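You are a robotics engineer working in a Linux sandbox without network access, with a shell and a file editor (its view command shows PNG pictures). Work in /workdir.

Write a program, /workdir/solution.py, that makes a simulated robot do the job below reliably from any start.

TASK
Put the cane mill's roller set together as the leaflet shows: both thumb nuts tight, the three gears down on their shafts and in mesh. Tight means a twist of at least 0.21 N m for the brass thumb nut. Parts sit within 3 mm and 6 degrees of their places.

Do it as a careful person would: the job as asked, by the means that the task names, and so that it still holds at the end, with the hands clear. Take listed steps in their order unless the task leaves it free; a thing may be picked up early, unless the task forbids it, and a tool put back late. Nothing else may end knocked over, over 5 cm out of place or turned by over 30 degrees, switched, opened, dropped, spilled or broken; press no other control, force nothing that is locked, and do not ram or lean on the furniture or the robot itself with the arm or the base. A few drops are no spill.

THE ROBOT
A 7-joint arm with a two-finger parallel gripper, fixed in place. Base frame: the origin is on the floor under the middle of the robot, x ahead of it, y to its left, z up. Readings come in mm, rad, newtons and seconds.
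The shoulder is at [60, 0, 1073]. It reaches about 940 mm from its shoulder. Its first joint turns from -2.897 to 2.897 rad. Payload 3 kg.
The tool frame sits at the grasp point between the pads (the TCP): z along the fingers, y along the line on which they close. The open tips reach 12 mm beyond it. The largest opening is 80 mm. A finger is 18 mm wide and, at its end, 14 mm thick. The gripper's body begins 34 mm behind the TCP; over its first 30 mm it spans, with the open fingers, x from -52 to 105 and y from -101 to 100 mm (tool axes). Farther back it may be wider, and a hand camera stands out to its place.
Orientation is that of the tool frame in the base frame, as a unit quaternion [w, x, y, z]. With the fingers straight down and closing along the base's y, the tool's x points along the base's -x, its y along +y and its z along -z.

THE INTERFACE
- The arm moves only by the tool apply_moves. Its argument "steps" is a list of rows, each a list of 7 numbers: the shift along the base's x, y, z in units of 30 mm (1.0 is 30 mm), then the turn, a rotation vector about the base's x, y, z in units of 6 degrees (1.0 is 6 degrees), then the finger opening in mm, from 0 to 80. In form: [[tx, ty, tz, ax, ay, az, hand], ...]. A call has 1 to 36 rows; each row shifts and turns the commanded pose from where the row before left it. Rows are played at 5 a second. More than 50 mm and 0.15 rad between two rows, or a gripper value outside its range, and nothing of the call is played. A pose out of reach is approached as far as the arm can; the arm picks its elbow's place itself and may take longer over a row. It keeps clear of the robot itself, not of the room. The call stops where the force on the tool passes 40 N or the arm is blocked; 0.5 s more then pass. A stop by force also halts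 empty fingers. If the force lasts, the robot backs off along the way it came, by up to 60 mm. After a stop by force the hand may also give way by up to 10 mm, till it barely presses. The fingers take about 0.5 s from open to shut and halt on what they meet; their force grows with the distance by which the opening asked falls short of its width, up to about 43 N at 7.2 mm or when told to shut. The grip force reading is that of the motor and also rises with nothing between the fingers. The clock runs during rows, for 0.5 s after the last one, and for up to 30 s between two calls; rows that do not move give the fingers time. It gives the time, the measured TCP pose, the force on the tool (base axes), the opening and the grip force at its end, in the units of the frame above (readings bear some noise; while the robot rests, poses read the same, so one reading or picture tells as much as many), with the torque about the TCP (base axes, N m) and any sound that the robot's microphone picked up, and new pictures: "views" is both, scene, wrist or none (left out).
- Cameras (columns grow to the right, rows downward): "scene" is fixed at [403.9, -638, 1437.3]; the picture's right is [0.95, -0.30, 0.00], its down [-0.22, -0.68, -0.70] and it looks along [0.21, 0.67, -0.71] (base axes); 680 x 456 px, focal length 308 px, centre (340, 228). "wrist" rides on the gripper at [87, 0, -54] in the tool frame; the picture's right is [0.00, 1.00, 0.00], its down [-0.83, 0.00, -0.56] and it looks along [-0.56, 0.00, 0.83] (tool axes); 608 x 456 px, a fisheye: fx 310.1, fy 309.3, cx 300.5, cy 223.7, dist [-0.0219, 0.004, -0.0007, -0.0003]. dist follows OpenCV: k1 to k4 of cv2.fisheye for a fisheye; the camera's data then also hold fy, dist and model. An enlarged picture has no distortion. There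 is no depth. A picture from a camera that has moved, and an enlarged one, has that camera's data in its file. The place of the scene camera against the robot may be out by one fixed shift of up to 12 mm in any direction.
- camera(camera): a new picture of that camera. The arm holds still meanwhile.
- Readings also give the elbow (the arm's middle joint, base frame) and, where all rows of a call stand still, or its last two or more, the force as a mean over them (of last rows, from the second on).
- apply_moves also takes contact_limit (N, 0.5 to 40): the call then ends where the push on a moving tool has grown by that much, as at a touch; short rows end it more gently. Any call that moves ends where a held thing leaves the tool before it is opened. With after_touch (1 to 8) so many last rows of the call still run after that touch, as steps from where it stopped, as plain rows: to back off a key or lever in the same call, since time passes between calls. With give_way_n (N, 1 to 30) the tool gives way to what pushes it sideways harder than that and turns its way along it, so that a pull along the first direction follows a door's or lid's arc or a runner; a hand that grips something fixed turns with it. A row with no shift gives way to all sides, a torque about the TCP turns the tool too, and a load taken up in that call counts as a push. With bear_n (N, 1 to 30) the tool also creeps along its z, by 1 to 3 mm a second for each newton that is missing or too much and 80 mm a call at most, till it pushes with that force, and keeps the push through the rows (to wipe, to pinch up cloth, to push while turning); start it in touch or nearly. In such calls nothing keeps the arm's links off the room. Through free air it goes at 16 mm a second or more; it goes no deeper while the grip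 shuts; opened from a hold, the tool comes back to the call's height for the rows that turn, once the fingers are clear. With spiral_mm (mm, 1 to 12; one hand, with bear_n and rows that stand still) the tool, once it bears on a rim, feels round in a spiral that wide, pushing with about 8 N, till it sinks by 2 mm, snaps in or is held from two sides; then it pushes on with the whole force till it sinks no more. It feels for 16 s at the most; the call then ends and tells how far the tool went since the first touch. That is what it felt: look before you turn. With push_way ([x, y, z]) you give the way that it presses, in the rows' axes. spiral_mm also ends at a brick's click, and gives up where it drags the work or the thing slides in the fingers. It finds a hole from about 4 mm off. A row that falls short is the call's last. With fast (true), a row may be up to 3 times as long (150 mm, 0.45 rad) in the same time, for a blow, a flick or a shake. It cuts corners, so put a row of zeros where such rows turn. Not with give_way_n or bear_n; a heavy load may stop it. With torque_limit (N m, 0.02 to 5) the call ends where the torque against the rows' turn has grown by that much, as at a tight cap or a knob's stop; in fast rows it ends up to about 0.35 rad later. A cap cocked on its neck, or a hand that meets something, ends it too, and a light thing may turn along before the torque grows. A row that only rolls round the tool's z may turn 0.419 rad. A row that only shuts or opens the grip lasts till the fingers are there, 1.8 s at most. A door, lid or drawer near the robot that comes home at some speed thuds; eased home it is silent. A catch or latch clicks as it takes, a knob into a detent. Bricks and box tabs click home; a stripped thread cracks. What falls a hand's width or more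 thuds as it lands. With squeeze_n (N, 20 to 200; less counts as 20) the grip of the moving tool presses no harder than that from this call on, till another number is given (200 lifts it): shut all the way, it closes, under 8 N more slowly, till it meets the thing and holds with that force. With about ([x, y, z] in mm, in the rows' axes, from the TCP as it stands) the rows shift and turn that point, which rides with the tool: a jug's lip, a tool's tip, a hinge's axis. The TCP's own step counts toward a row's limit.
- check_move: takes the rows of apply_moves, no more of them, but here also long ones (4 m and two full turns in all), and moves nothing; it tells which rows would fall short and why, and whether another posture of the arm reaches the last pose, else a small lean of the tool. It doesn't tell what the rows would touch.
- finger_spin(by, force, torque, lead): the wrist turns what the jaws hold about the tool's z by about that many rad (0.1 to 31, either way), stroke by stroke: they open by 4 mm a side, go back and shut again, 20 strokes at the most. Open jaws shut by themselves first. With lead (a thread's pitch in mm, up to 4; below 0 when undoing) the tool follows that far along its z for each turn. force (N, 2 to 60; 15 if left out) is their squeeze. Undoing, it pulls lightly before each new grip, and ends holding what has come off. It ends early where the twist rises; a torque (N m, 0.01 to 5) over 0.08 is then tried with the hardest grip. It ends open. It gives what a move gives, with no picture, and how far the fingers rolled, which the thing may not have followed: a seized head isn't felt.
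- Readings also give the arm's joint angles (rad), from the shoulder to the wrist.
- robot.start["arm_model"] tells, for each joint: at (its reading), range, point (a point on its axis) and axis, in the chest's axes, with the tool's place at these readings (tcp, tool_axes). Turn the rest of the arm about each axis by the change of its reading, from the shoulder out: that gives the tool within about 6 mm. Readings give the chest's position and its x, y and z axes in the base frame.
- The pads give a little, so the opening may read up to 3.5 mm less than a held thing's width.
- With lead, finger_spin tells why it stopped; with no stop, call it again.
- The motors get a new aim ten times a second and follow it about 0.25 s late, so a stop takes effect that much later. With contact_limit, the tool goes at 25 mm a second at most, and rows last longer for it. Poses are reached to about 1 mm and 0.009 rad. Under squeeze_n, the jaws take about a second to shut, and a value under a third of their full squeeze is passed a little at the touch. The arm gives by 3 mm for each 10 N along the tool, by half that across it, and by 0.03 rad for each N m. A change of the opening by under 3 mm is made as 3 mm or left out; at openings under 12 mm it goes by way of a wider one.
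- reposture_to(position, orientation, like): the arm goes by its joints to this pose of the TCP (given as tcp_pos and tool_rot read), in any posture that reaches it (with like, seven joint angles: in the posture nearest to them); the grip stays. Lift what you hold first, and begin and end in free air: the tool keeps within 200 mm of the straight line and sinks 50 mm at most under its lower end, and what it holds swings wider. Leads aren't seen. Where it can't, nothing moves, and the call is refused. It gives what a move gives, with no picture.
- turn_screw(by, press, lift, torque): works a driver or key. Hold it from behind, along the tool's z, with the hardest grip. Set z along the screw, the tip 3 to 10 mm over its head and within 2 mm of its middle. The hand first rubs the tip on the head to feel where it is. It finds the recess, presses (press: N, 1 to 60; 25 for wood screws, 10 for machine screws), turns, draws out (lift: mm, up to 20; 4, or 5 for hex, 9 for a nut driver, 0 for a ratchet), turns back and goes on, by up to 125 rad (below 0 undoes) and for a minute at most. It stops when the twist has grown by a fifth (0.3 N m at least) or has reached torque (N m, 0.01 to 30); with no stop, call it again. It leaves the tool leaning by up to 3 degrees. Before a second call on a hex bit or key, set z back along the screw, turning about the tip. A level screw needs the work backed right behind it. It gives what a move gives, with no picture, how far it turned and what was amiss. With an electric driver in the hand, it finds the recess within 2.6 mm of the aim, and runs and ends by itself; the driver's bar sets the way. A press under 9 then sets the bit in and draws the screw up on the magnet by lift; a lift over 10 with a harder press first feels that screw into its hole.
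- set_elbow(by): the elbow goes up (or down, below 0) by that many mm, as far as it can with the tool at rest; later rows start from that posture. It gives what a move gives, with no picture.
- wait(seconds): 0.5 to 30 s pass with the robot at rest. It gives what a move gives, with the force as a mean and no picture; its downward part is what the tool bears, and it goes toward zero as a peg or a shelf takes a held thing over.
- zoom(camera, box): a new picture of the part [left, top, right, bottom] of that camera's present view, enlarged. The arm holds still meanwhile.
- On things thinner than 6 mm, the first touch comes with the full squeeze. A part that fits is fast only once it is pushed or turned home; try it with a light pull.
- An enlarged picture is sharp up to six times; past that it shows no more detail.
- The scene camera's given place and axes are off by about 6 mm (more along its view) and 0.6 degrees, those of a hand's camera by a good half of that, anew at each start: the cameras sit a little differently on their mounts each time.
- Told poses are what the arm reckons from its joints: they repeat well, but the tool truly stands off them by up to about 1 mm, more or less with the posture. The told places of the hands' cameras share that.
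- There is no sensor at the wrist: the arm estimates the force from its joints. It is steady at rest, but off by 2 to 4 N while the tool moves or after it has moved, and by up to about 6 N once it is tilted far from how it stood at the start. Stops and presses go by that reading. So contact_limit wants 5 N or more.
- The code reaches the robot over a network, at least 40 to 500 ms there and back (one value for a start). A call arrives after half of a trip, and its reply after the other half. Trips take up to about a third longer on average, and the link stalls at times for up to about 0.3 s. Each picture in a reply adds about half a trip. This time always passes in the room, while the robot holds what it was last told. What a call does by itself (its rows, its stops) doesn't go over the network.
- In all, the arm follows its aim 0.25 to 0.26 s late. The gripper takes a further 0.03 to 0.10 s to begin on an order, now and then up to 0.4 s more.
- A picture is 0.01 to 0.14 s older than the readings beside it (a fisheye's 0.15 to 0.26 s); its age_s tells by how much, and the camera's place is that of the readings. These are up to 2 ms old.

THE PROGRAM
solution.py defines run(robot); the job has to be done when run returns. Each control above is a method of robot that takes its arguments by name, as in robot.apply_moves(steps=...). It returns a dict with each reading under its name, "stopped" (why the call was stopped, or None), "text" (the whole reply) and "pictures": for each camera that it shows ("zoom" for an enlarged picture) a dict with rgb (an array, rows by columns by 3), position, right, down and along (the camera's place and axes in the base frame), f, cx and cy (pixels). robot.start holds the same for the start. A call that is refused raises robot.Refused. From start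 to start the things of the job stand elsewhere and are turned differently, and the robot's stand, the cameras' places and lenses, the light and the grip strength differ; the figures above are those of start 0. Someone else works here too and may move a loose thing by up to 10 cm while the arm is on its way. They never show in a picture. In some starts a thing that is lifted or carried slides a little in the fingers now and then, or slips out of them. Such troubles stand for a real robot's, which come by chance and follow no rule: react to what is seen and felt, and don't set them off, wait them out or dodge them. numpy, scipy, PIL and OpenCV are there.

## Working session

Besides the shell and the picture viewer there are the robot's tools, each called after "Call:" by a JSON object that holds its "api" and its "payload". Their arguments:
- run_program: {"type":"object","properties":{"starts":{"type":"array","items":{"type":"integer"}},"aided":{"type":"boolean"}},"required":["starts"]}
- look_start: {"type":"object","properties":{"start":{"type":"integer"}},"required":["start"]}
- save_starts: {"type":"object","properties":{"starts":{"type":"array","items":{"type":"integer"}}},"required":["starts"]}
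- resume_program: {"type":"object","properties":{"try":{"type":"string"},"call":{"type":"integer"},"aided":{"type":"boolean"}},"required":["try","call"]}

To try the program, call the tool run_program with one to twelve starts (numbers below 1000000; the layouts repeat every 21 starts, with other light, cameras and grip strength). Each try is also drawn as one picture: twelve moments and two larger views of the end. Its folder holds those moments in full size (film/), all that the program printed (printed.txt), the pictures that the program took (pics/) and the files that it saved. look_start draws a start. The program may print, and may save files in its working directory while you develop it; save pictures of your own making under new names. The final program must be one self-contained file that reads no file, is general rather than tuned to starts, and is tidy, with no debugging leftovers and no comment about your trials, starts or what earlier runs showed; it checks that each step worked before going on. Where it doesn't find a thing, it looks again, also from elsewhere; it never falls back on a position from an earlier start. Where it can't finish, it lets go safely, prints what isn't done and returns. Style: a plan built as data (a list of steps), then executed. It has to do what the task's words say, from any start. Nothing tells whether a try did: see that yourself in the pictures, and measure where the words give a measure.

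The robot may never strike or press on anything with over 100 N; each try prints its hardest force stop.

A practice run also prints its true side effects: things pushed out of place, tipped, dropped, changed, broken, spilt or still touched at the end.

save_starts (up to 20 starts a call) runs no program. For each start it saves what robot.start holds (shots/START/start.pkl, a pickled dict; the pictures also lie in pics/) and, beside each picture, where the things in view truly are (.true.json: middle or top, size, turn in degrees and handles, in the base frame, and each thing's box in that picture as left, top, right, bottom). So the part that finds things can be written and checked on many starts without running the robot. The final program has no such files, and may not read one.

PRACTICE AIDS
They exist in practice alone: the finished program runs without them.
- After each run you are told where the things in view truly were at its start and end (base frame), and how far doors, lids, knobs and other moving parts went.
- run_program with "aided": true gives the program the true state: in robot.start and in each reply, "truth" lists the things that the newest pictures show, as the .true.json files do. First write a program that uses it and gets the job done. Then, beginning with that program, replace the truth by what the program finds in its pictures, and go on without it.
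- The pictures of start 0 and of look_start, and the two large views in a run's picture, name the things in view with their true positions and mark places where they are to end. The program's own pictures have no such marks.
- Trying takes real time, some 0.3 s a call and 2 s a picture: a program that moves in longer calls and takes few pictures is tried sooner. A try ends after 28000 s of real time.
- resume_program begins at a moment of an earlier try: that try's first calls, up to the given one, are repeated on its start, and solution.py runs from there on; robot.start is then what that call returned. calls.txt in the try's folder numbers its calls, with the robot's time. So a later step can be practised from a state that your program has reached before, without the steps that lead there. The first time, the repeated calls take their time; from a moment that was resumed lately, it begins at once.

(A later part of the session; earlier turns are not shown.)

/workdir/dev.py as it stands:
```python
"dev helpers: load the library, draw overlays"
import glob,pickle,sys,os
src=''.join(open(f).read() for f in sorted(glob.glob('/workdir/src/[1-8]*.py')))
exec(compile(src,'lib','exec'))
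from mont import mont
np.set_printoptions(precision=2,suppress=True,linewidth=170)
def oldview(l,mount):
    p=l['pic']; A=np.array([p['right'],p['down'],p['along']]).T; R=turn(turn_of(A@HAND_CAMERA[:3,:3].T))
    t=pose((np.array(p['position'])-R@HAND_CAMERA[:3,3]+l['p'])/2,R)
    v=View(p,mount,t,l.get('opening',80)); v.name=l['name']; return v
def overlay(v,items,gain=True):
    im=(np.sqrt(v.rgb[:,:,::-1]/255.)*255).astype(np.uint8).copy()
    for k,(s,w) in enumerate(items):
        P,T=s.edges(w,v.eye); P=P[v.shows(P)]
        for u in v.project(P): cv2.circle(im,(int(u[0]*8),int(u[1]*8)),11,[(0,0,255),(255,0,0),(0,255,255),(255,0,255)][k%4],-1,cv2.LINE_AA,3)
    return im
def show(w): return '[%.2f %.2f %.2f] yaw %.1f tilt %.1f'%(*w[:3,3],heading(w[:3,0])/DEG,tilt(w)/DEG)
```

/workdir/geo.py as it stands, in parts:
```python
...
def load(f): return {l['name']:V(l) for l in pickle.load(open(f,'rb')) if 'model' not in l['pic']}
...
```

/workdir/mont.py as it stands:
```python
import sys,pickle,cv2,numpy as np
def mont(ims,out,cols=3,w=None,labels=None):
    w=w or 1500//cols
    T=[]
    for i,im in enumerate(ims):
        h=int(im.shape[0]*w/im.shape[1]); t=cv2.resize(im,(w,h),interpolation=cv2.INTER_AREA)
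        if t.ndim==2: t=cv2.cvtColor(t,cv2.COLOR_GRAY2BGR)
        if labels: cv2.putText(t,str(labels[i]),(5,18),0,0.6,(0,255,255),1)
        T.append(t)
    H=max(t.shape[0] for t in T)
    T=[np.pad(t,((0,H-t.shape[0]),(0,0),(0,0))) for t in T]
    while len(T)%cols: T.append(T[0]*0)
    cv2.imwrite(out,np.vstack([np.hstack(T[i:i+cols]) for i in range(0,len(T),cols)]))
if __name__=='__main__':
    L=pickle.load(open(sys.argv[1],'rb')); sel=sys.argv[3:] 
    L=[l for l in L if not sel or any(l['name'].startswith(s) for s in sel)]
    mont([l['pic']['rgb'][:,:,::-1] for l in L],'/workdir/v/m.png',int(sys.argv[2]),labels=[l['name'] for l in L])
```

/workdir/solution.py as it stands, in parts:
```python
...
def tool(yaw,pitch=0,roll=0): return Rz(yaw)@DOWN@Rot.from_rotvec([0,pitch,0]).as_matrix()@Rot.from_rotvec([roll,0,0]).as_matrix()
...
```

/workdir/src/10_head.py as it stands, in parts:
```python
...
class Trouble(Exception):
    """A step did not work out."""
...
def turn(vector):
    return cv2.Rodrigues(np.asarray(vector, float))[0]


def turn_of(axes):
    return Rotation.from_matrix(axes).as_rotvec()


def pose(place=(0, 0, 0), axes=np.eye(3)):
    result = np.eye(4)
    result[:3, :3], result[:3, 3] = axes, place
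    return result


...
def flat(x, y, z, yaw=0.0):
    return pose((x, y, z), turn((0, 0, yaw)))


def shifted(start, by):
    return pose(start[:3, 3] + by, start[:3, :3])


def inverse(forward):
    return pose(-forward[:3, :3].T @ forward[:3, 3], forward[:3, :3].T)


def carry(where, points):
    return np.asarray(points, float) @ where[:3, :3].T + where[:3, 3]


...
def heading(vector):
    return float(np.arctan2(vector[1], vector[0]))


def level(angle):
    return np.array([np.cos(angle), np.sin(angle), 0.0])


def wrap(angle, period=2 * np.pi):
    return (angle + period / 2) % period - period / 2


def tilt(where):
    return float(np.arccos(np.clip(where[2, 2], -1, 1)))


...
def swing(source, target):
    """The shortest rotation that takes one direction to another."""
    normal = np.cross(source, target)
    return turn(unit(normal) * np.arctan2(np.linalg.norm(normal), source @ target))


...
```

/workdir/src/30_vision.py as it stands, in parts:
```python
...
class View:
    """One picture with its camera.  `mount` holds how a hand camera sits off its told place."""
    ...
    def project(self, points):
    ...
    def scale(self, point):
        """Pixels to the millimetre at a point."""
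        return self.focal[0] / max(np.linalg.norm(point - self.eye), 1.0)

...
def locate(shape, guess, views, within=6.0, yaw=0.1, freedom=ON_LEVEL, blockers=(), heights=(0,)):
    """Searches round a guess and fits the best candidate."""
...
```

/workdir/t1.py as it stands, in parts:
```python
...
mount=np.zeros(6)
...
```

View /workdir/v/m.png

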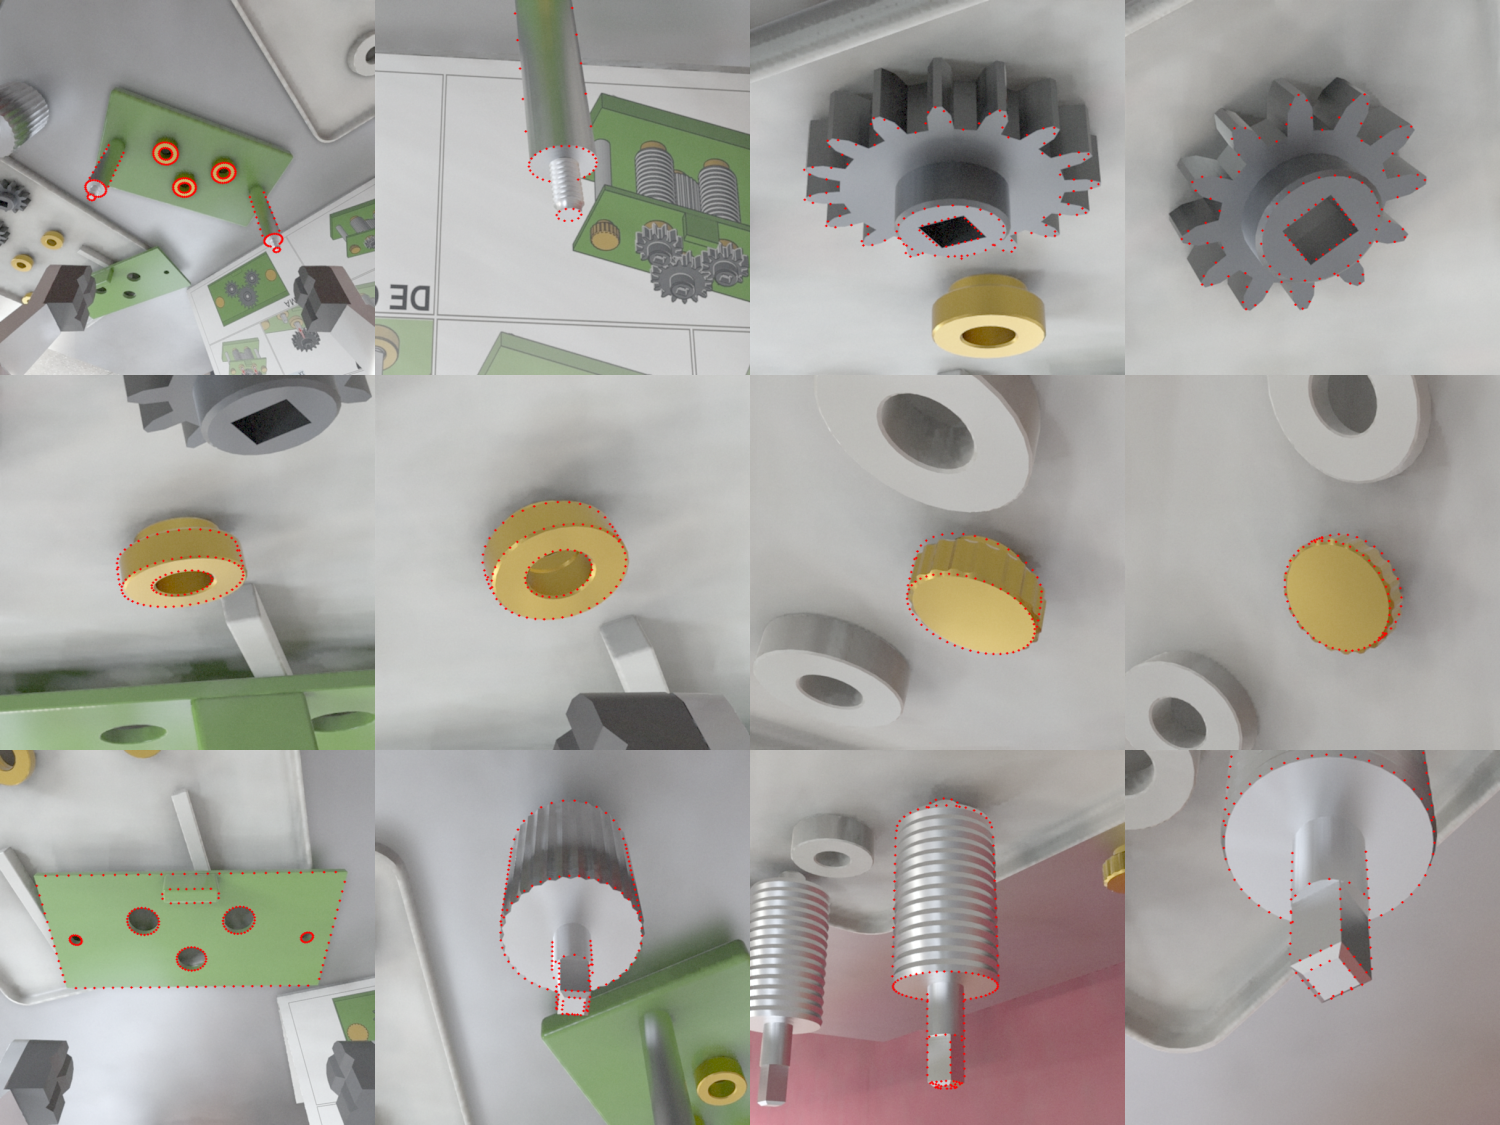

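```bash
cd /workdir
cat > build.sh <<'E'
#!/bin/bash
cd /workdir; cat src/[1-8]*.py "$@" > solution.py; python3 -c "import ast;ast.parse(open('solution.py').read())" && wc -l solution.py
E
chmod +x build.sh
cat > src/50_arm.py <<'E'


# ---------------------------------------------------------------- the arm

DOWN = np.diag([-1.0, 1.0, -1.0])
TWIST_RANGE = (-108 * DEG, 198 * DEG)


def upright_tool(place, yaw):
    return pose(place, turn(yaw * UP) @ DOWN)


class Arm:
    """Moves the tool by poses and takes pictures with the hand camera."""

    def __init__(self, robot):
        self.robot = robot
        self.shoulder = np.add(robot.start['chest position'], robot.start['arm_model']['point'][1])
        self.lens = View(robot.start['pictures']['wrist'])
        self.mount = np.zeros(6)
        self.read(robot.start)
        self.aim, self.hand = self.tool, min(self.opening, 80.0)

    def read(self, reply):
        w, *xyz = reply['tool_rot']
        self.tool = pose(reply['tcp_pos'], Rotation.from_quat([*xyz, w]).as_matrix())
        self.opening, self.force = reply['opening'], np.array(reply['contact_force'])
        self.reply = reply
        return reply

    def bearing(self, place):
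        return heading(place - self.shoulder)

    def distance(self, place):
        return float(np.linalg.norm((place - self.shoulder)[:2]))

    def attitude(self, tool):
        """The tool's yaw, counted as the wrist has to wind up for it, and its lean in its own axes."""
        lean = swing(-UP, tool[:3, 2])
        bearing = self.bearing(tool[:3, 3] - 150 * tool[:3, 2])
        middle = bearing + np.mean(TWIST_RANGE)
        yaw = middle + wrap(heading(-lean.T @ tool[:3, 0]) - middle)
        return yaw, turn(-yaw * UP) @ turn_of(lean), yaw - bearing

    def between(self, start, end, stride=45.0, turning=0.135):
        """Poses on the way from start (left out) to end."""
        (yaw, lean, _), (end_yaw, end_lean, _) = self.attitude(start), self.attitude(end)
        shift = end[:3, 3] - start[:3, 3]
        angle = np.hypot(end_yaw - yaw, np.linalg.norm(end_lean - lean))
        count = int(max(1, np.ceil(np.linalg.norm(shift) / stride), np.ceil(angle / turning)))
        return [pose(start[:3, 3] + s * shift, turn((yaw + s * (end_yaw - yaw)) * UP)
                     @ turn(lean + s * (end_lean - lean)) @ DOWN) for s in np.arange(1, count + 1) / count]

    def rows(self, poses):
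        return [[*map(float, (b[:3, 3] - a[:3, 3]) / 30), *map(float, turn_of(b[:3, :3] @ a[:3, :3].T) / (6 * DEG)),
                 float(self.hand)] for a, b in zip([self.aim, *poses], poses)]

    def play(self, poses, **options):
        """Runs through the poses; gives the reason if it was stopped."""
        for first in range(0, len(poses), 36):
            batch = poses[first:first + 36]
            stopped = self.read(self.robot.apply_moves(steps=self.rows(batch), **options))['stopped']
            self.aim = batch[-1]
            if stopped or 'bear_n' in options or 'give_way_n' in options:
                self.aim = self.tool
            if stopped:
                return stopped
        return None

    def go(self, *targets, stride=45.0, opening=None, **options):
        if opening is not None:
            self.hand = float(np.clip(opening, 0, 80))
        poses = [self.aim]
        for target in targets:
            poses += self.between(poses[-1], target, stride)
        return self.play(poses[1:], **options)

    def miss(self, target):
        return (float(np.linalg.norm(target[:3, 3] - self.tool[:3, 3])),
                float(np.linalg.norm(turn_of(target[:3, :3] @ self.tool[:3, :3].T))))

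    def reach(self, *targets, **options):
        """A move through free air that has to arrive."""
        for _ in range(3):
            stopped = self.go(*targets, **options)
            if stopped:
                raise Trouble(f'the arm was stopped: {stopped}')
            shift, angle = self.miss(targets[-1])
            if shift < 1.2 and angle < 0.6 * DEG:
                return
            self.aim, targets = self.tool, targets[-1:]
        if shift > 3 or angle > 2 * DEG:
            raise Trouble('the arm fell short of a pose')

    def set_opening(self, opening, **options):
        self.hand = float(np.clip(opening, 0, 80))
        return self.play([self.aim], **options)

    def look(self, point, half):
        """An enlarged picture of what lies within `half` mm of a point."""
        self.lens.told = self.tool @ HAND_CAMERA
        size = np.clip(1.1 * half * self.lens.scale(point), 45, 200)
        middle = np.clip(self.lens.project(point), size, (self.lens.width - size, self.lens.height - size))
        return self.zoom([*(middle - size), *(middle + size)])

    def zoom(self, box):
        picture = self.robot.zoom(camera='wrist', box=[int(edge) for edge in box])['pictures']['zoom']
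        camera = np.array([picture[k] for k in ('right', 'down', 'along')]).T
        axes = turn(turn_of(camera @ HAND_CAMERA[:3, :3].T))
        place = (self.tool[:3, 3] + picture['position'] - axes @ HAND_CAMERA[:3, 3]) / 2
        return View(picture, self.mount, pose(place, axes), self.opening)
E
cat > x_dev.py <<'E'


# ---- dev only
import pickle
np.set_printoptions(precision=2, suppress=True, linewidth=170)
LOG = []
_zoom = Arm.zoom
def _logged_zoom(self, box):
    v = _zoom(self, box)
    v.index = len(LOG)
    LOG.append(dict(jpg=cv2.imencode('.jpg', v.rgb, [1, 97])[1], f=v.focal[0], c=v.centre + .5, tool=v.tool, opening=self.opening, mount=self.mount.copy(), fits=[], clock=self.reply['clock']))
    return v
Arm.zoom = _logged_zoom
_fit = fit
def fit(shape, start, views, *a, **k):
    m = _fit(shape, start, views, *a, **k)
    for v in views:
        if hasattr(v, 'index'): LOG[v.index]['fits'].append((shape.name, m.pose, m.share, start))
    return m
def show(w): return '[%.2f %.2f %.2f] yaw %.1f tilt %.1f' % (*w[:3, 3], heading(w[:3, 0]) / DEG, tilt(w) / DEG)
def dump(): pickle.dump(LOG, open('log.pkl', 'wb'))
E
cat >> dev.py <<'E'
SHAPES={s.name:s for s in globals().values() if isinstance(s,Shape)}
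def loadlog(d):
    out=[]
    for i,l in enumerate(pickle.load(open(d+'/log.pkl','rb'))):
        c=l['tool']@HAND_CAMERA
        v=View(dict(rgb=cv2.imdecode(l['jpg'],1),f=l['f'],cx=l['c'][0],cy=l['c'][1],position=c[:3,3],right=c[:3,0],down=c[:3,1],along=c[:3,2]),l['mount'],l['tool'],l['opening'])
        v.l=l; v.name=str(i); out.append(v)
    return out
E
cat > vw.py <<'E'
"vw.py rundir cols idx... : logged views with their last fits"
from dev import *
V=loadlog(sys.argv[1]); idx=[]
for a in sys.argv[3:]:
    idx+=list(range(int(a.split(':')[0]),int(a.split(':')[1] or len(V)))) if ':' in a else [int(a)]
ims=[];lab=[]
for i in idx:
    v=V[i]; F={}
    for n,w,s,_ in v.l['fits']:
        if n in SHAPES: F[(n,tuple((w[:2,3]/25).round()))]=(SHAPES[n],w,s)
    ims.append(overlay(v,[f[:2] for f in F.values()][-6:])); lab.append('%d t%d '%(i,v.l['clock'])+' '.join('%.2f'%f[2] for f in list(F.values())[-6:]))
c=int(sys.argv[2]); mont(ims,'/workdir/v/m.png',c,min(608,1400//c),lab)
E
cat > x1.py <<'E'
def run(robot):
    try: go(robot)
    finally: dump()
def go(robot):
    arm=Arm(robot); T=robot.start['truth']
    def tr(name):
        return [flat(*t['centre'][:2],t['foot_top_z'][0],t['yaw']*DEG) for t in T if t['name']==name]
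    def st(tag,r=None): print('   ',tag,arm.tool[:3,3],'F',arm.force,'M',arm.reply['moment'],'op',arm.opening,arm.reply['finger_force'],r or '',arm.reply.get('sound',''))
    def at(t,z): return pose((*t[:2,3],z),t[:3,:3])
    def travel(t,z,**k): arm.reach(at(arm.aim,max(z,arm.aim[2,3])),at(t,z),t,**k)
    F=tr('cane mill frame')[0]; c=carry(F,(0,0,50)); az=arm.bearing(c); views=[]
    for yaw,pitch,d,off in[(0,20,300,0),(-80,0,260,40),(-20,0,250,-60),(40,15,330,60),(100,0,260,-30),(175,0,260,0)]:
        R=turn((az+yaw*DEG)*UP)@DOWN@turn(EY*pitch*DEG); cam=R@HAND_CAMERA[:3,:3]
        t=pose(c-cam[:,2]*d+cam[:,0]*off-R@HAND_CAMERA[:3,3],R)
        if yaw==175: t=pose(c+[0,0,170]+level(az)*30,R)
        arm.reach(t); views+=[arm.look(c,115),arm.look(carry(F,(0,0,33)),55)]
    ms=[locate(FRAME,F,[v],8,.03) for v in views[::2]]; print([round(m.share,2) for m in ms])
    m=fit(FRAME,F,views,reach=6,mount=arm.mount); m=fit(FRAME,m.pose,views,reach=1,mount=arm.mount); F=m.pose
    print('frame',show(F),m.share,arm.mount[:3],arm.mount[3:]/DEG)
    def yawopt(p,base,period,pref=0):
        b=arm.bearing(p); return b+pref+wrap(base-b-pref,period)
    def pick(shape,guess,height,width,yawfn,zs,mid,half,off=(0,0),squeeze=200):
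        p=carry(guess,(*off,height)); t=upright_tool(p,yawfn(guess))
        travel(shifted(t,UP*55),zs,opening=width+14)
        v=arm.look(carry(guess,(0,0,mid)),half); m=locate(shape,guess,[v],6,.2); print(shape.name,'far',show(m.pose),round(m.share,2))
        t=upright_tool(carry(m.pose,(*off,height)),yawfn(m.pose)); arm.reach(shifted(t,UP*24))
        v2=arm.look(carry(guess,(0,0,mid)),half); m=fit(shape,m.pose,[v,v2]); print('   near',show(m.pose),round(m.share,2))
        t=upright_tool(carry(m.pose,(*off,height)),yawfn(m.pose))
        st('down',arm.go(t,contact_limit=8)); st('shut',arm.set_opening(0,squeeze_n=squeeze)); H=inverse(arm.tool)@m.pose
        arm.reach(shifted(arm.aim,UP*30),stride=15); st('lift'); arm.read(robot.wait(seconds=1)); st('weight')
        return inhand(shape,H,mid,half)
    def inhand(shape,H,mid,half):
        v=arm.look(carry(arm.tool@H,(0,0,mid)),half); m=fit(shape,v.tool@H,[v],(3,.3,2,.01,.1,.05),2,axes=v.tool[:3,:3]); H2=inverse(v.tool)@m.pose
        print('   inhand',H2[:3,3],'was',H[:3,3],'rot',turn_of(H2[:3,:3]@H[:3,:3].T)/DEG,round(m.share,2)); return H2
    def seeframe(F,block=()):
        v=arm.look(carry(F,(0,0,60)),110); m=fit(FRAME,F,[v],(5,5,.3,.002,.002,.02),2,block); print('   frame',show(m.pose),round(m.share,2)); return m.pose
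    placed=[]
    for shape,g,s in zip([LARGE_ROLLER,SMALL_ROLLER,SMALL_ROLLER],tr('large mill roller')+tr('small mill roller'),SHAFTS):
        H=pick(shape,g,115,10,lambda w:yawopt(w[:3,3],heading(w[:3,0]),np.pi/2),1020,75,60)
        p=carry(F,(*s,ROLLER_FOOT)); goal=min([flat(*p,heading(F[:3,0])+k*np.pi/2) for k in range(4)],key=lambda w:abs(arm.attitude(w@inverse(H))[2]))
        travel(at(goal@inverse(H),1015),1015); F=seeframe(F,placed+[(shape,arm.tool@H)])
        goal=pose(carry(F,(*s,ROLLER_FOOT)),goal[:3,:3])
        arm.reach(shifted(goal@inverse(H),UP*20),stride=20); H=inhand(shape,H,55,60); t=goal@inverse(H)
        arm.reach(shifted(t,UP*16)); print('   err',(arm.tool@H)[:3,3]-goal[:3,3])
        st('insert',arm.go(shifted(t,-UP*6),contact_limit=8,stride=4)); print('   foot',(arm.tool@H)[:3,3]-goal[:3,3])
        if (arm.tool@H)[2,3]-goal[2,3]>6:
            st('spiral',arm.play([arm.aim]*2,bear_n=8,spiral_mm=3)); print(arm.reply['text'][:400]); print('   foot',(arm.tool@H)[:3,3]-goal[:3,3])
        st('open',arm.set_opening(24)); arm.reach(shifted(arm.aim,UP*45))
        v=arm.look(carry(goal,(0,0,85)),50); m=fit(shape,goal,[v],(2,2,5,.03,.03,.1),3,placed); print('   placed',show(m.pose),m.pose[:3,3]-goal[:3,3],round(m.share,2)); placed.append((shape,m.pose))
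    g=tr('bearing plate')[0]; g=g@pose((0,2,0))
    H=pick(PLATE,g,20,10,lambda w:yawopt(w[:3,3],heading(w[:3,0]),np.pi,45*DEG),940,6,125,(0,TAB_Y))
    goal=F@pose((0,0,POST_TOP)); t=goal@inverse(H); print('twist',arm.attitude(t)[2]/DEG)
    travel(shifted(t,UP*60),930); F=seeframe(F,placed+[(PLATE,arm.tool@H)]); goal=F@pose((0,0,POST_TOP))
    arm.reach(shifted(goal@inverse(H),UP*19),stride=10); H=inhand(PLATE,H,6,125); t=goal@inverse(H); arm.reach(shifted(t,UP*17))
    arm.look(carry(F,(90,0,120)),20); arm.look(carry(F,(-90,0,120)),20)
    st('insert',arm.go(shifted(t,-UP*3),contact_limit=8,stride=4)); print('   foot',(arm.tool@H)[:3,3]-goal[:3,3]); inhand(PLATE,H,6,125)
    st('open',arm.set_opening(24)); arm.reach(shifted(arm.aim,UP*70))
    v=arm.look(goal[:3,3],125); m=fit(PLATE,goal,[v],FREE,3,placed); print('   placed',show(m.pose),m.pose[:3,3]-goal[:3,3],round(m.share,2))
    for g,s in zip(tr('brass thumb nut'),POSTS):
        H=pick(NUT,g,17,30,lambda w:arm.bearing(w[:3,3]),930,12,25)
        p=carry(F,(*s,POST_TOP+6)); t=upright_tool(p,arm.bearing(p)); t=shifted(t,p-(t@H)[:3,3])
        travel(shifted(t,UP*25),930); arm.look(carry(F,(*s,125)),35); H=inhand(NUT,H,12,25); t=shifted(t,p-(t@H)[:3,3]); arm.reach(shifted(t,UP*11))
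        st('touch',arm.go(t,contact_limit=6,stride=3)); print('   foot',(arm.tool@H)[:3,3]-p)
        for k in range(3):
            r=arm.read(robot.finger_spin(by=31,torque=.3,lead=1.25)); arm.aim=arm.tool; arm.hand=arm.opening
            print({k:v for k,v in r.items() if k not in('text','pictures','truth','joint angles','elbow','chest position','chest axes')})
            if r['stopped'] or 'twist' in r['text'] or 'tight' in r['text']: break
        arm.set_opening(44); arm.reach(shifted(arm.aim,UP*40)); v=arm.look(p,30); m=locate(NUT,flat(*p),[v],2,freedom=(.3,.3,5,.01,.01,1),heights=range(0,8)); print('   placed',m.pose[:3,3]-p,m.share)
E
./build.sh x_dev.py x1.py
```

```text
674 solution.py
```

Call:
{"api": "run_program", "payload": {"starts": [12], "aided": true}}

```text
start 12: the program ran to its end; ended at 554 s after 147 calls; force stops 0; side effects: none; picture: runs/010_start12/film.png
truly, at the start (base frame, mm): cane mill frame middle [468.0, 458.0, 800.0], turned -112.0 degrees; large mill roller middle [391.0, 277.0, 799.0], turned 126.0 degrees; brass bush middle [593.0, 248.0, 751.0], turned -176.0 degrees; large gear middle [575.0, 150.0, 755.0], turned -45.0 degrees; small mill roller middle [203.0, 708.0, 803.0], turned 111.0 degrees; brass bush middle [644.0, 183.0, 751.0], turned -60.0 degrees; small gear middle [513.0, 213.0, 755.0], turned -28.0 degrees; small mill roller middle [295.0, 758.0, 803.0], turned -138.0 degrees; brass bush middle [745.0, 164.0, 751.0], turned 169.0 degrees; small gear middle [637.0, 88.0, 755.0], turned -11.0 degrees; bearing plate middle [702.0, 338.0, 771.0], turned -61.0 degrees; brass thumb nut middle [279.0, 613.0, 753.0], turned 35.0 degrees; brass thumb nut middle [118.0, 773.0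, 749.0], turned 152.0 degrees; gear tray middle [647.0, 223.0, 748.0], turned -45.0 degrees
truly, at the end (base frame, mm): cane mill frame middle [467.0, 459.0, 800.0], turned -111.0 degrees; large mill roller middle [485.0, 451.0, 822.0], turned 159.0 degrees; brass bush middle [593.0, 248.0, 751.0], turned -176.0 degrees; large gear middle [575.0, 150.0, 755.0], turned -45.0 degrees; small mill roller middle [438.0, 431.0, 822.0], turned 69.0 degrees; brass bush middle [644.0, 183.0, 751.0], turned -60.0 degrees; small gear middle [513.0, 213.0, 755.0], turned -28.0 degrees; small mill roller middle [464.0, 498.0, 822.0], turned -112.0 degrees; brass bush middle [745.0, 164.0, 751.0], turned 169.0 degrees; small gear middle [637.0, 88.0, 755.0], turned -11.0 degrees; bearing plate middle [464.0, 460.0, 863.0], turned -111.0 degrees; brass thumb nut middle [434.0, 375.0, 863.0], turned -71.0 degrees; brass thumb nut middle [499.0, 543.0, 863.0], turned -18.0 degrees; leaflet middle [660.0, 666.0, 873.0], turned -46.0 degrees; roller tray middle [238.0, 628.0, 748.0], turned -51.0 degrees; gear tray middle [647.0, 223.0, 748.0], turned -45.0 degrees
k': 233.5, 'tcp_pos': [434.3, 375.0, 875.8], 'tool_rot': [-0.004, 0.741, 0.671, 0.0], 'contact_force': [-1.0, -1.8, 0.2], 'mean force': [-0.98, -1.71, 0.0], 'moment': [0.23, -0.03, -0.03], 'opening': 45.8, 'finger_force': 0.1, 'fingers rolled': 18.151, 'strokes': 7}
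{'stopped': None, 'clock': 303.5, 'tcp_pos': [434.9, 374.6, 874.1], 'tool_rot': [-0.001, 0.223, 0.975, 0.0], 'contact_force': [0.4, -0.3, 0.8], 'mean force': [0.17, -0.48, 1.0], 'moment': [0.06, -0.03, -0.05], 'opening': 45.1, 'finger_force': 0.2, 'fingers rolled': 15.376, 'strokes': 7}
{'stopped': 'the twist at the wrist rose to the torque asked for', 'clock': 378.6, 'tcp_pos': [434.2, 375.1, 876.9], 'tool_rot': [0.001, -0.517, 0.856, 0.0], 'contact_force': [0.3, -1.1, 1.8], 'mean force': [0.36, -1.17, 1.75], 'moment': [0.09, -0.04, 0.0], 'opening': 44.6, 'finger_force': 0.1, 'fingers rolled': 11.03, 'strokes': 8}
   placed [-2.16 -1.95  1.54] 0.8157894736842105
thumb nut far [118.88 774.37 739.62] yaw 152.0 tilt 0.0 0.75
   near [118.78 774.60 739.53] yaw 152.0 tilt 0.0 0.71
    down [119.  774.4 757.6] F [-0.3 -0.4  0. ] M [0.07, -0.03, 0.06] op 44.6 0.0  
    shut [119.  774.3 757.2] F [-0.3 -0.7 -0.1] M [0.06, -0.03, 0.07] op 29.2 23.2  
    lift [119.2 774.6 786.7] F [ 0.5 -0.9 -0.3] M [0.06, 0.04, -0.04] op 29.2 23.1  
    weight [119.2 774.9 787. ] F [ 0.4 -0.8 -0.2] M [0.03, 0.04, -0.04] op 29.2 22.9  
   inhand [-1.93  0.15 18.15] was [-0.33  0.25 17.67] rot [ 0.12  0.61 -0.02] 0.91
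   inhand [-2.18  0.1  18.32] was [-1.93  0.15 18.15] rot [ 0.14 -0.13 -0.02] 0.89
    touch [499.5 540.6 878. ] F [-0.6 -1.9  1.1] M [0.12, 0.0, 0.01] op 29.2 23.1 stopped in row 4: the force on the tool changed by as much as was asked; the commanded pose now lies on the row's line, as far along as the tool got 
   foot [ 0.11 -0.03  5.15]
{'stopped': None, 'clock': 474.1, 'tcp_pos': [499.2, 542.8, 876.6], 'tool_rot': [-0.001, 0.573, 0.82, 0.0], 'contact_force': [-0.3, -1.6, 0.5], 'mean force': [-0.32, -1.53, 0.53], 'moment': [0.11, 0.05, 0.04], 'opening': 45.8, 'finger_force': 0.2, 'fingers rolled': 17.802, 'strokes': 7}
{'stopped': 'the twist at the wrist rose to the torque asked for', 'clock': 551.1, 'tcp_pos': [499.1, 542.8, 875.3], 'tool_rot': [0.005, 0.298, 0.954, -0.002], 'contact_force': [-0.8, -1.0, 1.7], 'mean force': [-0.85, -0.9, 1.74], 'moment': [0.06, -0.09, -0.12], 'opening': 44.9, 'finger_force': 0.0, 'fingers rolled': 18.151, 'strokes': 8}
   placed [-2.01 -0.13 -1.02] 0.8157894736842105
```

```bash
cd /workdir && ls && cat build.sh && wc -l src/* *.py && cat src/10_head.py src/20_shapes.py
```

```text
base.py
build.sh
dev.py
e1.py
e2.py
e3.py
e4.py
e5.py
f12.pkl
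g1.py
g2.py
g3.py
g4.py
g5.py
geo.py
m12.pkl
m12_6.pkl
m12_7.pkl
mont.py
pics
runs
shots
solution.py
src
start0
t1.py
tab.py
v
vw.py
x1.py
x_dev.py
#!/bin/bash
cd /workdir; cat src/[1-8]*.py "$@" > solution.py; python3 -c "import ast;ast.parse(open('solution.py').read())" && wc -l solution.py
   95 src/10_head.py
  180 src/20_shapes.py
  199 src/30_vision.py
  111 src/50_arm.py
   39 base.py
   25 dev.py
   21 e1.py
   26 e2.py
   27 e3.py
   16 e4.py
   14 e5.py
   24 g1.py
   38 g2.py
   47 g3.py
   20 g4.py
   13 g5.py
   94 geo.py
   17 mont.py
  674 solution.py
   21 t1.py
    7 tab.py
   12 vw.py
   68 x1.py
   21 x_dev.py
 1809 total
"""Assembles the cane mill's roller set in the order of its leaflet.

Every part is found by matching its edges in the hand camera's pictures, taken,
measured again in the fingers, and felt into its place.  Units: mm, rad, N.
"""
import itertools
from collections import namedtuple

import cv2
import numpy as np
from scipy import ndimage
from scipy.spatial.transform import Rotation

DEG = np.pi / 180
EX, EY, UP = np.eye(3)


class Trouble(Exception):
    """A step did not work out."""


# ---------------------------------------------------------------- poses

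def turn(vector):
    return cv2.Rodrigues(np.asarray(vector, float))[0]


def turn_of(axes):
    return Rotation.from_matrix(axes).as_rotvec()


def pose(place=(0, 0, 0), axes=np.eye(3)):
    result = np.eye(4)
    result[:3, :3], result[:3, 3] = axes, place
    return result


def spun(angle, axis=UP):
    return pose(axes=turn(np.multiply(axis, angle)))


def flat(x, y, z, yaw=0.0):
    return pose((x, y, z), turn((0, 0, yaw)))


def shifted(start, by):
    return pose(start[:3, 3] + by, start[:3, :3])


def inverse(forward):
    return pose(-forward[:3, :3].T @ forward[:3, 3], forward[:3, :3].T)


def carry(where, points):
    return np.asarray(points, float) @ where[:3, :3].T + where[:3, 3]


def unit(vector):
    return vector / np.maximum(np.linalg.norm(vector, axis=-1, keepdims=True), 1e-9)


def heading(vector):
    return float(np.arctan2(vector[1], vector[0]))


def level(angle):
    return np.array([np.cos(angle), np.sin(angle), 0.0])


def wrap(angle, period=2 * np.pi):
    return (angle + period / 2) % period - period / 2


def tilt(where):
    return float(np.arccos(np.clip(where[2, 2], -1, 1)))


def apart(one, other):
    """Level distance between two poses."""
    return float(np.linalg.norm(one[:2, 3] - other[:2, 3]))


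def swing(source, target):
    """The shortest rotation that takes one direction to another."""
    normal = np.cross(source, target)
    return turn(unit(normal) * np.arctan2(np.linalg.norm(normal), source @ target))


def span(half, step):
    count = int(round(half / step))
    return np.arange(-count, count + 1) * step


def square_grid(half, step):
    return np.array([(x, y, 0.0) for x in span(half, step) for y in span(half, step)])


# ---------------------------------------------------------------- the parts' shapes

class Shape:
    """The edges and solids of a thing, in its own axes."""

    def __init__(self, name='', period=None):
        self.name = name
        self.period = period
        self.points = np.zeros((0, 3))
        self.tangents = np.zeros((0, 3))
        self.tubes, self.outlined, self.boxes = [], [], []

    def add(self, points, tangents):
        self.points = np.vstack([self.points, points])
        self.tangents = np.vstack([self.tangents, unit(np.asarray(tangents, float))])
        return self

    def ring(self, radius, z, count, at=(0, 0)):
        angle = np.arange(count) * 2 * np.pi / count
        cos, sin = np.cos(angle), np.sin(angle)
        return self.add(np.c_[at[0] + radius * cos, at[1] + radius * sin, np.full(count, z)],
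                        np.c_[-sin, cos, np.zeros(count)])

    def line(self, start, end, count):
        start, end = np.array(start, float), np.array(end, float)
        share = (np.arange(count) + 1) / (count + 1)
        return self.add(start + np.outer(share, end - start), np.tile(end - start, (count, 1)))

    def rectangle(self, half_x, half_y, z, counts, at=(0, 0)):
        x, y = at
        for side in (-1, 1):
            self.line((x - half_x, y + side * half_y, z), (x + half_x, y + side * half_y, z), counts[0])
            self.line((x + side * half_x, y - half_y, z), (x + side * half_x, y + half_y, z), counts[1])
        return self

    def tube(self, radius, low, high, outline=0, at=(0, 0)):
        self.tubes.append((np.array(at, float), radius, low, high))
        if outline:
            self.outlined.append((np.array(at, float), radius, np.linspace(low, high, outline + 2)[1:-1]))
        return self

    def box(self, low, high):
        self.boxes.append((np.array(low, float), np.array(high, float)))
        return self

    def hides(self, points, eye, slack=-0.45):
        """Which points the solids hide from the eye, both in the shape's axes."""
        ray = eye - points
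        ray = np.where(np.abs(ray) < 1e-6, 1e-6, ray)
        hidden = np.zeros(len(points), bool)
        for low, high in self.boxes:
            a, b = (low - slack - points) / ray, (high + slack - points) / ray
            hidden |= np.maximum(np.minimum(a, b).max(1), 0) < np.minimum(np.maximum(a, b).min(1), 1)
        square = (ray[:, :2] ** 2).sum(1)
        for at, radius, low, high in self.tubes:
            offset = points[:, :2] - at
            middle = -(offset * ray[:, :2]).sum(1) / square
            half = np.sqrt(np.maximum(middle ** 2 - ((offset ** 2).sum(1) - (radius + slack) ** 2) / square, 0))
            a, b = (low - slack - points[:, 2]) / ray[:, 2], (high + slack - points[:, 2]) / ray[:, 2]
            enter = np.maximum(np.maximum(middle - half, np.minimum(a, b)), 0)
            hidden |= enter < np.minimum(np.minimum(middle + half, np.maximum(a, b)), 1)
        return hidden

    def gap(self, points):
        """Distance of points, in the shape's axes, from its solids."""
        gaps = [np.linalg.norm(np.maximum(np.maximum(low - points, points - high), 0), axis=1)
                for low, high in self.boxes]
        for at, radius, low, high in self.tubes:
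            across = np.linalg.norm(points[:, :2] - at, axis=1) - radius
            along = np.maximum(low - points[:, 2], points[:, 2] - high)
            gaps.append(np.hypot(np.maximum(across, 0), np.maximum(along, 0)))
        return np.min(gaps, axis=0)

    def edges(self, where, eye):
        """The edge points and their directions that show from the eye, in the base frame."""
        eye = carry(inverse(where), eye)
        points, tangents = [self.points], [self.tangents]
        for at, radius, heights in self.outlined:
            toward = eye[:2] - at
            if np.linalg.norm(toward) > 1.3 * radius:
                spread = np.arccos(radius / np.linalg.norm(toward))
                for side in (-spread, spread):
                    rim = at + radius * level(heading(toward) + side)[:2]
                    points.append(np.c_[np.tile(rim, (len(heights), 1)), heights])
                    tangents.append(np.tile(UP, (len(heights), 1)))
        points, tangents = np.vstack(points), np.vstack(tangents)
        shown = ~self.hides(points, eye)
        return carry(where, points[shown]), tangents[shown] @ where[:3, :3].T


# The frame's axes: x through its posts, z = 0 on the table.
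POSTS = ((90, 0), (-90, 0))
SHAFTS = ((0, 20), (36, -16), (-36, -16))
BASE_TOP, BEARING_TOP, POST_TOP, STUD_TOP = 20.0, 33.0, 108.2, 121.2
ROLLER_FOOT = 21.0
JOURNAL, BARREL_TOP, ROUND_TOP, ROLLER_LENGTH = 12.0, 81.0, 101.0, 119.0
PLATE_THICK, TAB_Y, TAB_TOP = 6.0, -49.0, 30.0
BUSH_BODY, BUSH_HEIGHT = 6.0, 14.0
NUT_HEIGHT = 17.5
GEAR_THICK, GEAR_HEIGHT = 12.0, 22.0


def frame_shape():
    shape = Shape('frame', 2 * np.pi).box((-110, -60, 0), (110, 62, BASE_TOP))
    for at in SHAFTS:
        shape.ring(13.9, BEARING_TOP - 0.2, 36, at).ring(7.45, BEARING_TOP, 20, at)
        shape.tube(14, BASE_TOP, BEARING_TOP - 0.2, at=at)
    for at in POSTS:
        shape.ring(9, POST_TOP, 28, at).tube(9, BASE_TOP, POST_TOP, 8, at)
        shape.ring(3.1, STUD_TOP, 10, at).tube(3.8, POST_TOP, STUD_TOP - 0.8, at=at)
    return shape


def roller_shape(name, radius, rim):
    shape = Shape(name, np.pi / 2)
    shape.radius = radius
    shape.tube(radius - 0.4, JOURNAL, BARREL_TOP, 16).ring(rim, BARREL_TOP, 48).ring(rim, JOURNAL, 32)
    shape.tube(7, 0, JOURNAL, 3).ring(6.7, 0, 12)
    shape.tube(7, BARREL_TOP, ROUND_TOP, 6).ring(7, ROUND_TOP, 12)
    shape.box((-5, -5, ROUND_TOP), (5, 5, ROLLER_LENGTH - 1.5))
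    shape.rectangle(3.45, 3.45, ROLLER_LENGTH, (3, 3)).rectangle(5, 5, ROLLER_LENGTH - 1.5, (4, 4))
    for x, y in itertools.product((-5, 5), repeat=2):
        shape.line((x, y, ROUND_TOP), (x, y, ROLLER_LENGTH - 1.5), 5)
    return shape


def plate_shape():
    shape = Shape('bearing plate', 2 * np.pi)
    shape.box((-108, -54, 0), (108, 50, PLATE_THICK)).box((-18, -54, PLATE_THICK), (18, -44, TAB_TOP))
    shape.rectangle(108, 52, PLATE_THICK, (26, 13), (0, -2)).rectangle(18, 5, TAB_TOP - 0.4, (6, 2), (0, TAB_Y))
    for at in SHAFTS:
        shape.ring(11.9, PLATE_THICK, 28, at)
    for at in POSTS:
        shape.ring(4.6, PLATE_THICK, 18, at)
    return shape


def bush_shape():
    shape = Shape('bush').tube(11.5, 0, BUSH_BODY, 2).tube(16, BUSH_BODY, BUSH_HEIGHT - 0.4, 4)
    return shape.ring(15.7, BUSH_HEIGHT - 0.1, 44).ring(7.8, BUSH_HEIGHT, 28).ring(15.8, BUSH_BODY + 0.1, 36)


def nut_shape():
    shape = Shape('thumb nut').tube(10, 0, 5).tube(14.8, 5, NUT_HEIGHT - 0.5, 5)
    return shape.ring(14.5, NUT_HEIGHT - 0.3, 48).ring(14.6, 5.2, 36)


def gear_shape(name, teeth, root, tip):
    shape = Shape(name, np.pi / 2)
    shape.teeth, shape.radius = teeth, tip
    shape.tube(root, 0, GEAR_THICK).tube(12, GEAR_THICK, GEAR_HEIGHT - 0.6).ring(11.5, GEAR_HEIGHT, 24)
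    shape.rectangle(5.43, 5.43, GEAR_HEIGHT, (6, 6))
    top = GEAR_THICK * UP
    for angle in np.arange(teeth) * 2 * np.pi / teeth:
        out, side, between = level(angle), level(angle + np.pi / 2), angle + np.pi / teeth
        shape.add([tip * out + top, root * level(between) + top], [side, level(between + np.pi / 2)])
        for flank in (-side, side):
            shape.add([(root + 2.5) * out + 2.45 * flank + top, (tip - 1.5) * out + 1.55 * flank + top],
                      [out, out - 0.4 * flank])
    return shape


def hand_shape(opening):
    """The fingers and the palm, in the tool's axes."""
    shape = Shape('hand').box((-32, -101, -100), (22, 101, -34))
    for side in (-1, 1):
        for half, inner, outer, back, front in ((9.5, 0, 15, -8, 12.5), (11, 2, 27, -45, -7)):
            near, far = sorted((side * (opening / 2 + inner), side * (opening / 2 + outer)))
            shape.box((-half, near, back), (half, far, front))
    return shape


FRAME, PLATE, BUSH, NUT = frame_shape(), plate_shape(), bush_shape(), nut_shape()
LARGE_ROLLER = roller_shape('large roller', 27.0, 26.2)
SMALL_ROLLER = roller_shape('small roller', 21.0, 20.3)
LARGE_GEAR = gear_shape('large gear', 16, 24.5, 32.3)
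SMALL_GEAR = gear_shape('small gear', 12, 17.2, 25.0)
ROLLERS, GEARS = (LARGE_ROLLER, SMALL_ROLLER), (LARGE_GEAR, SMALL_GEAR)
```

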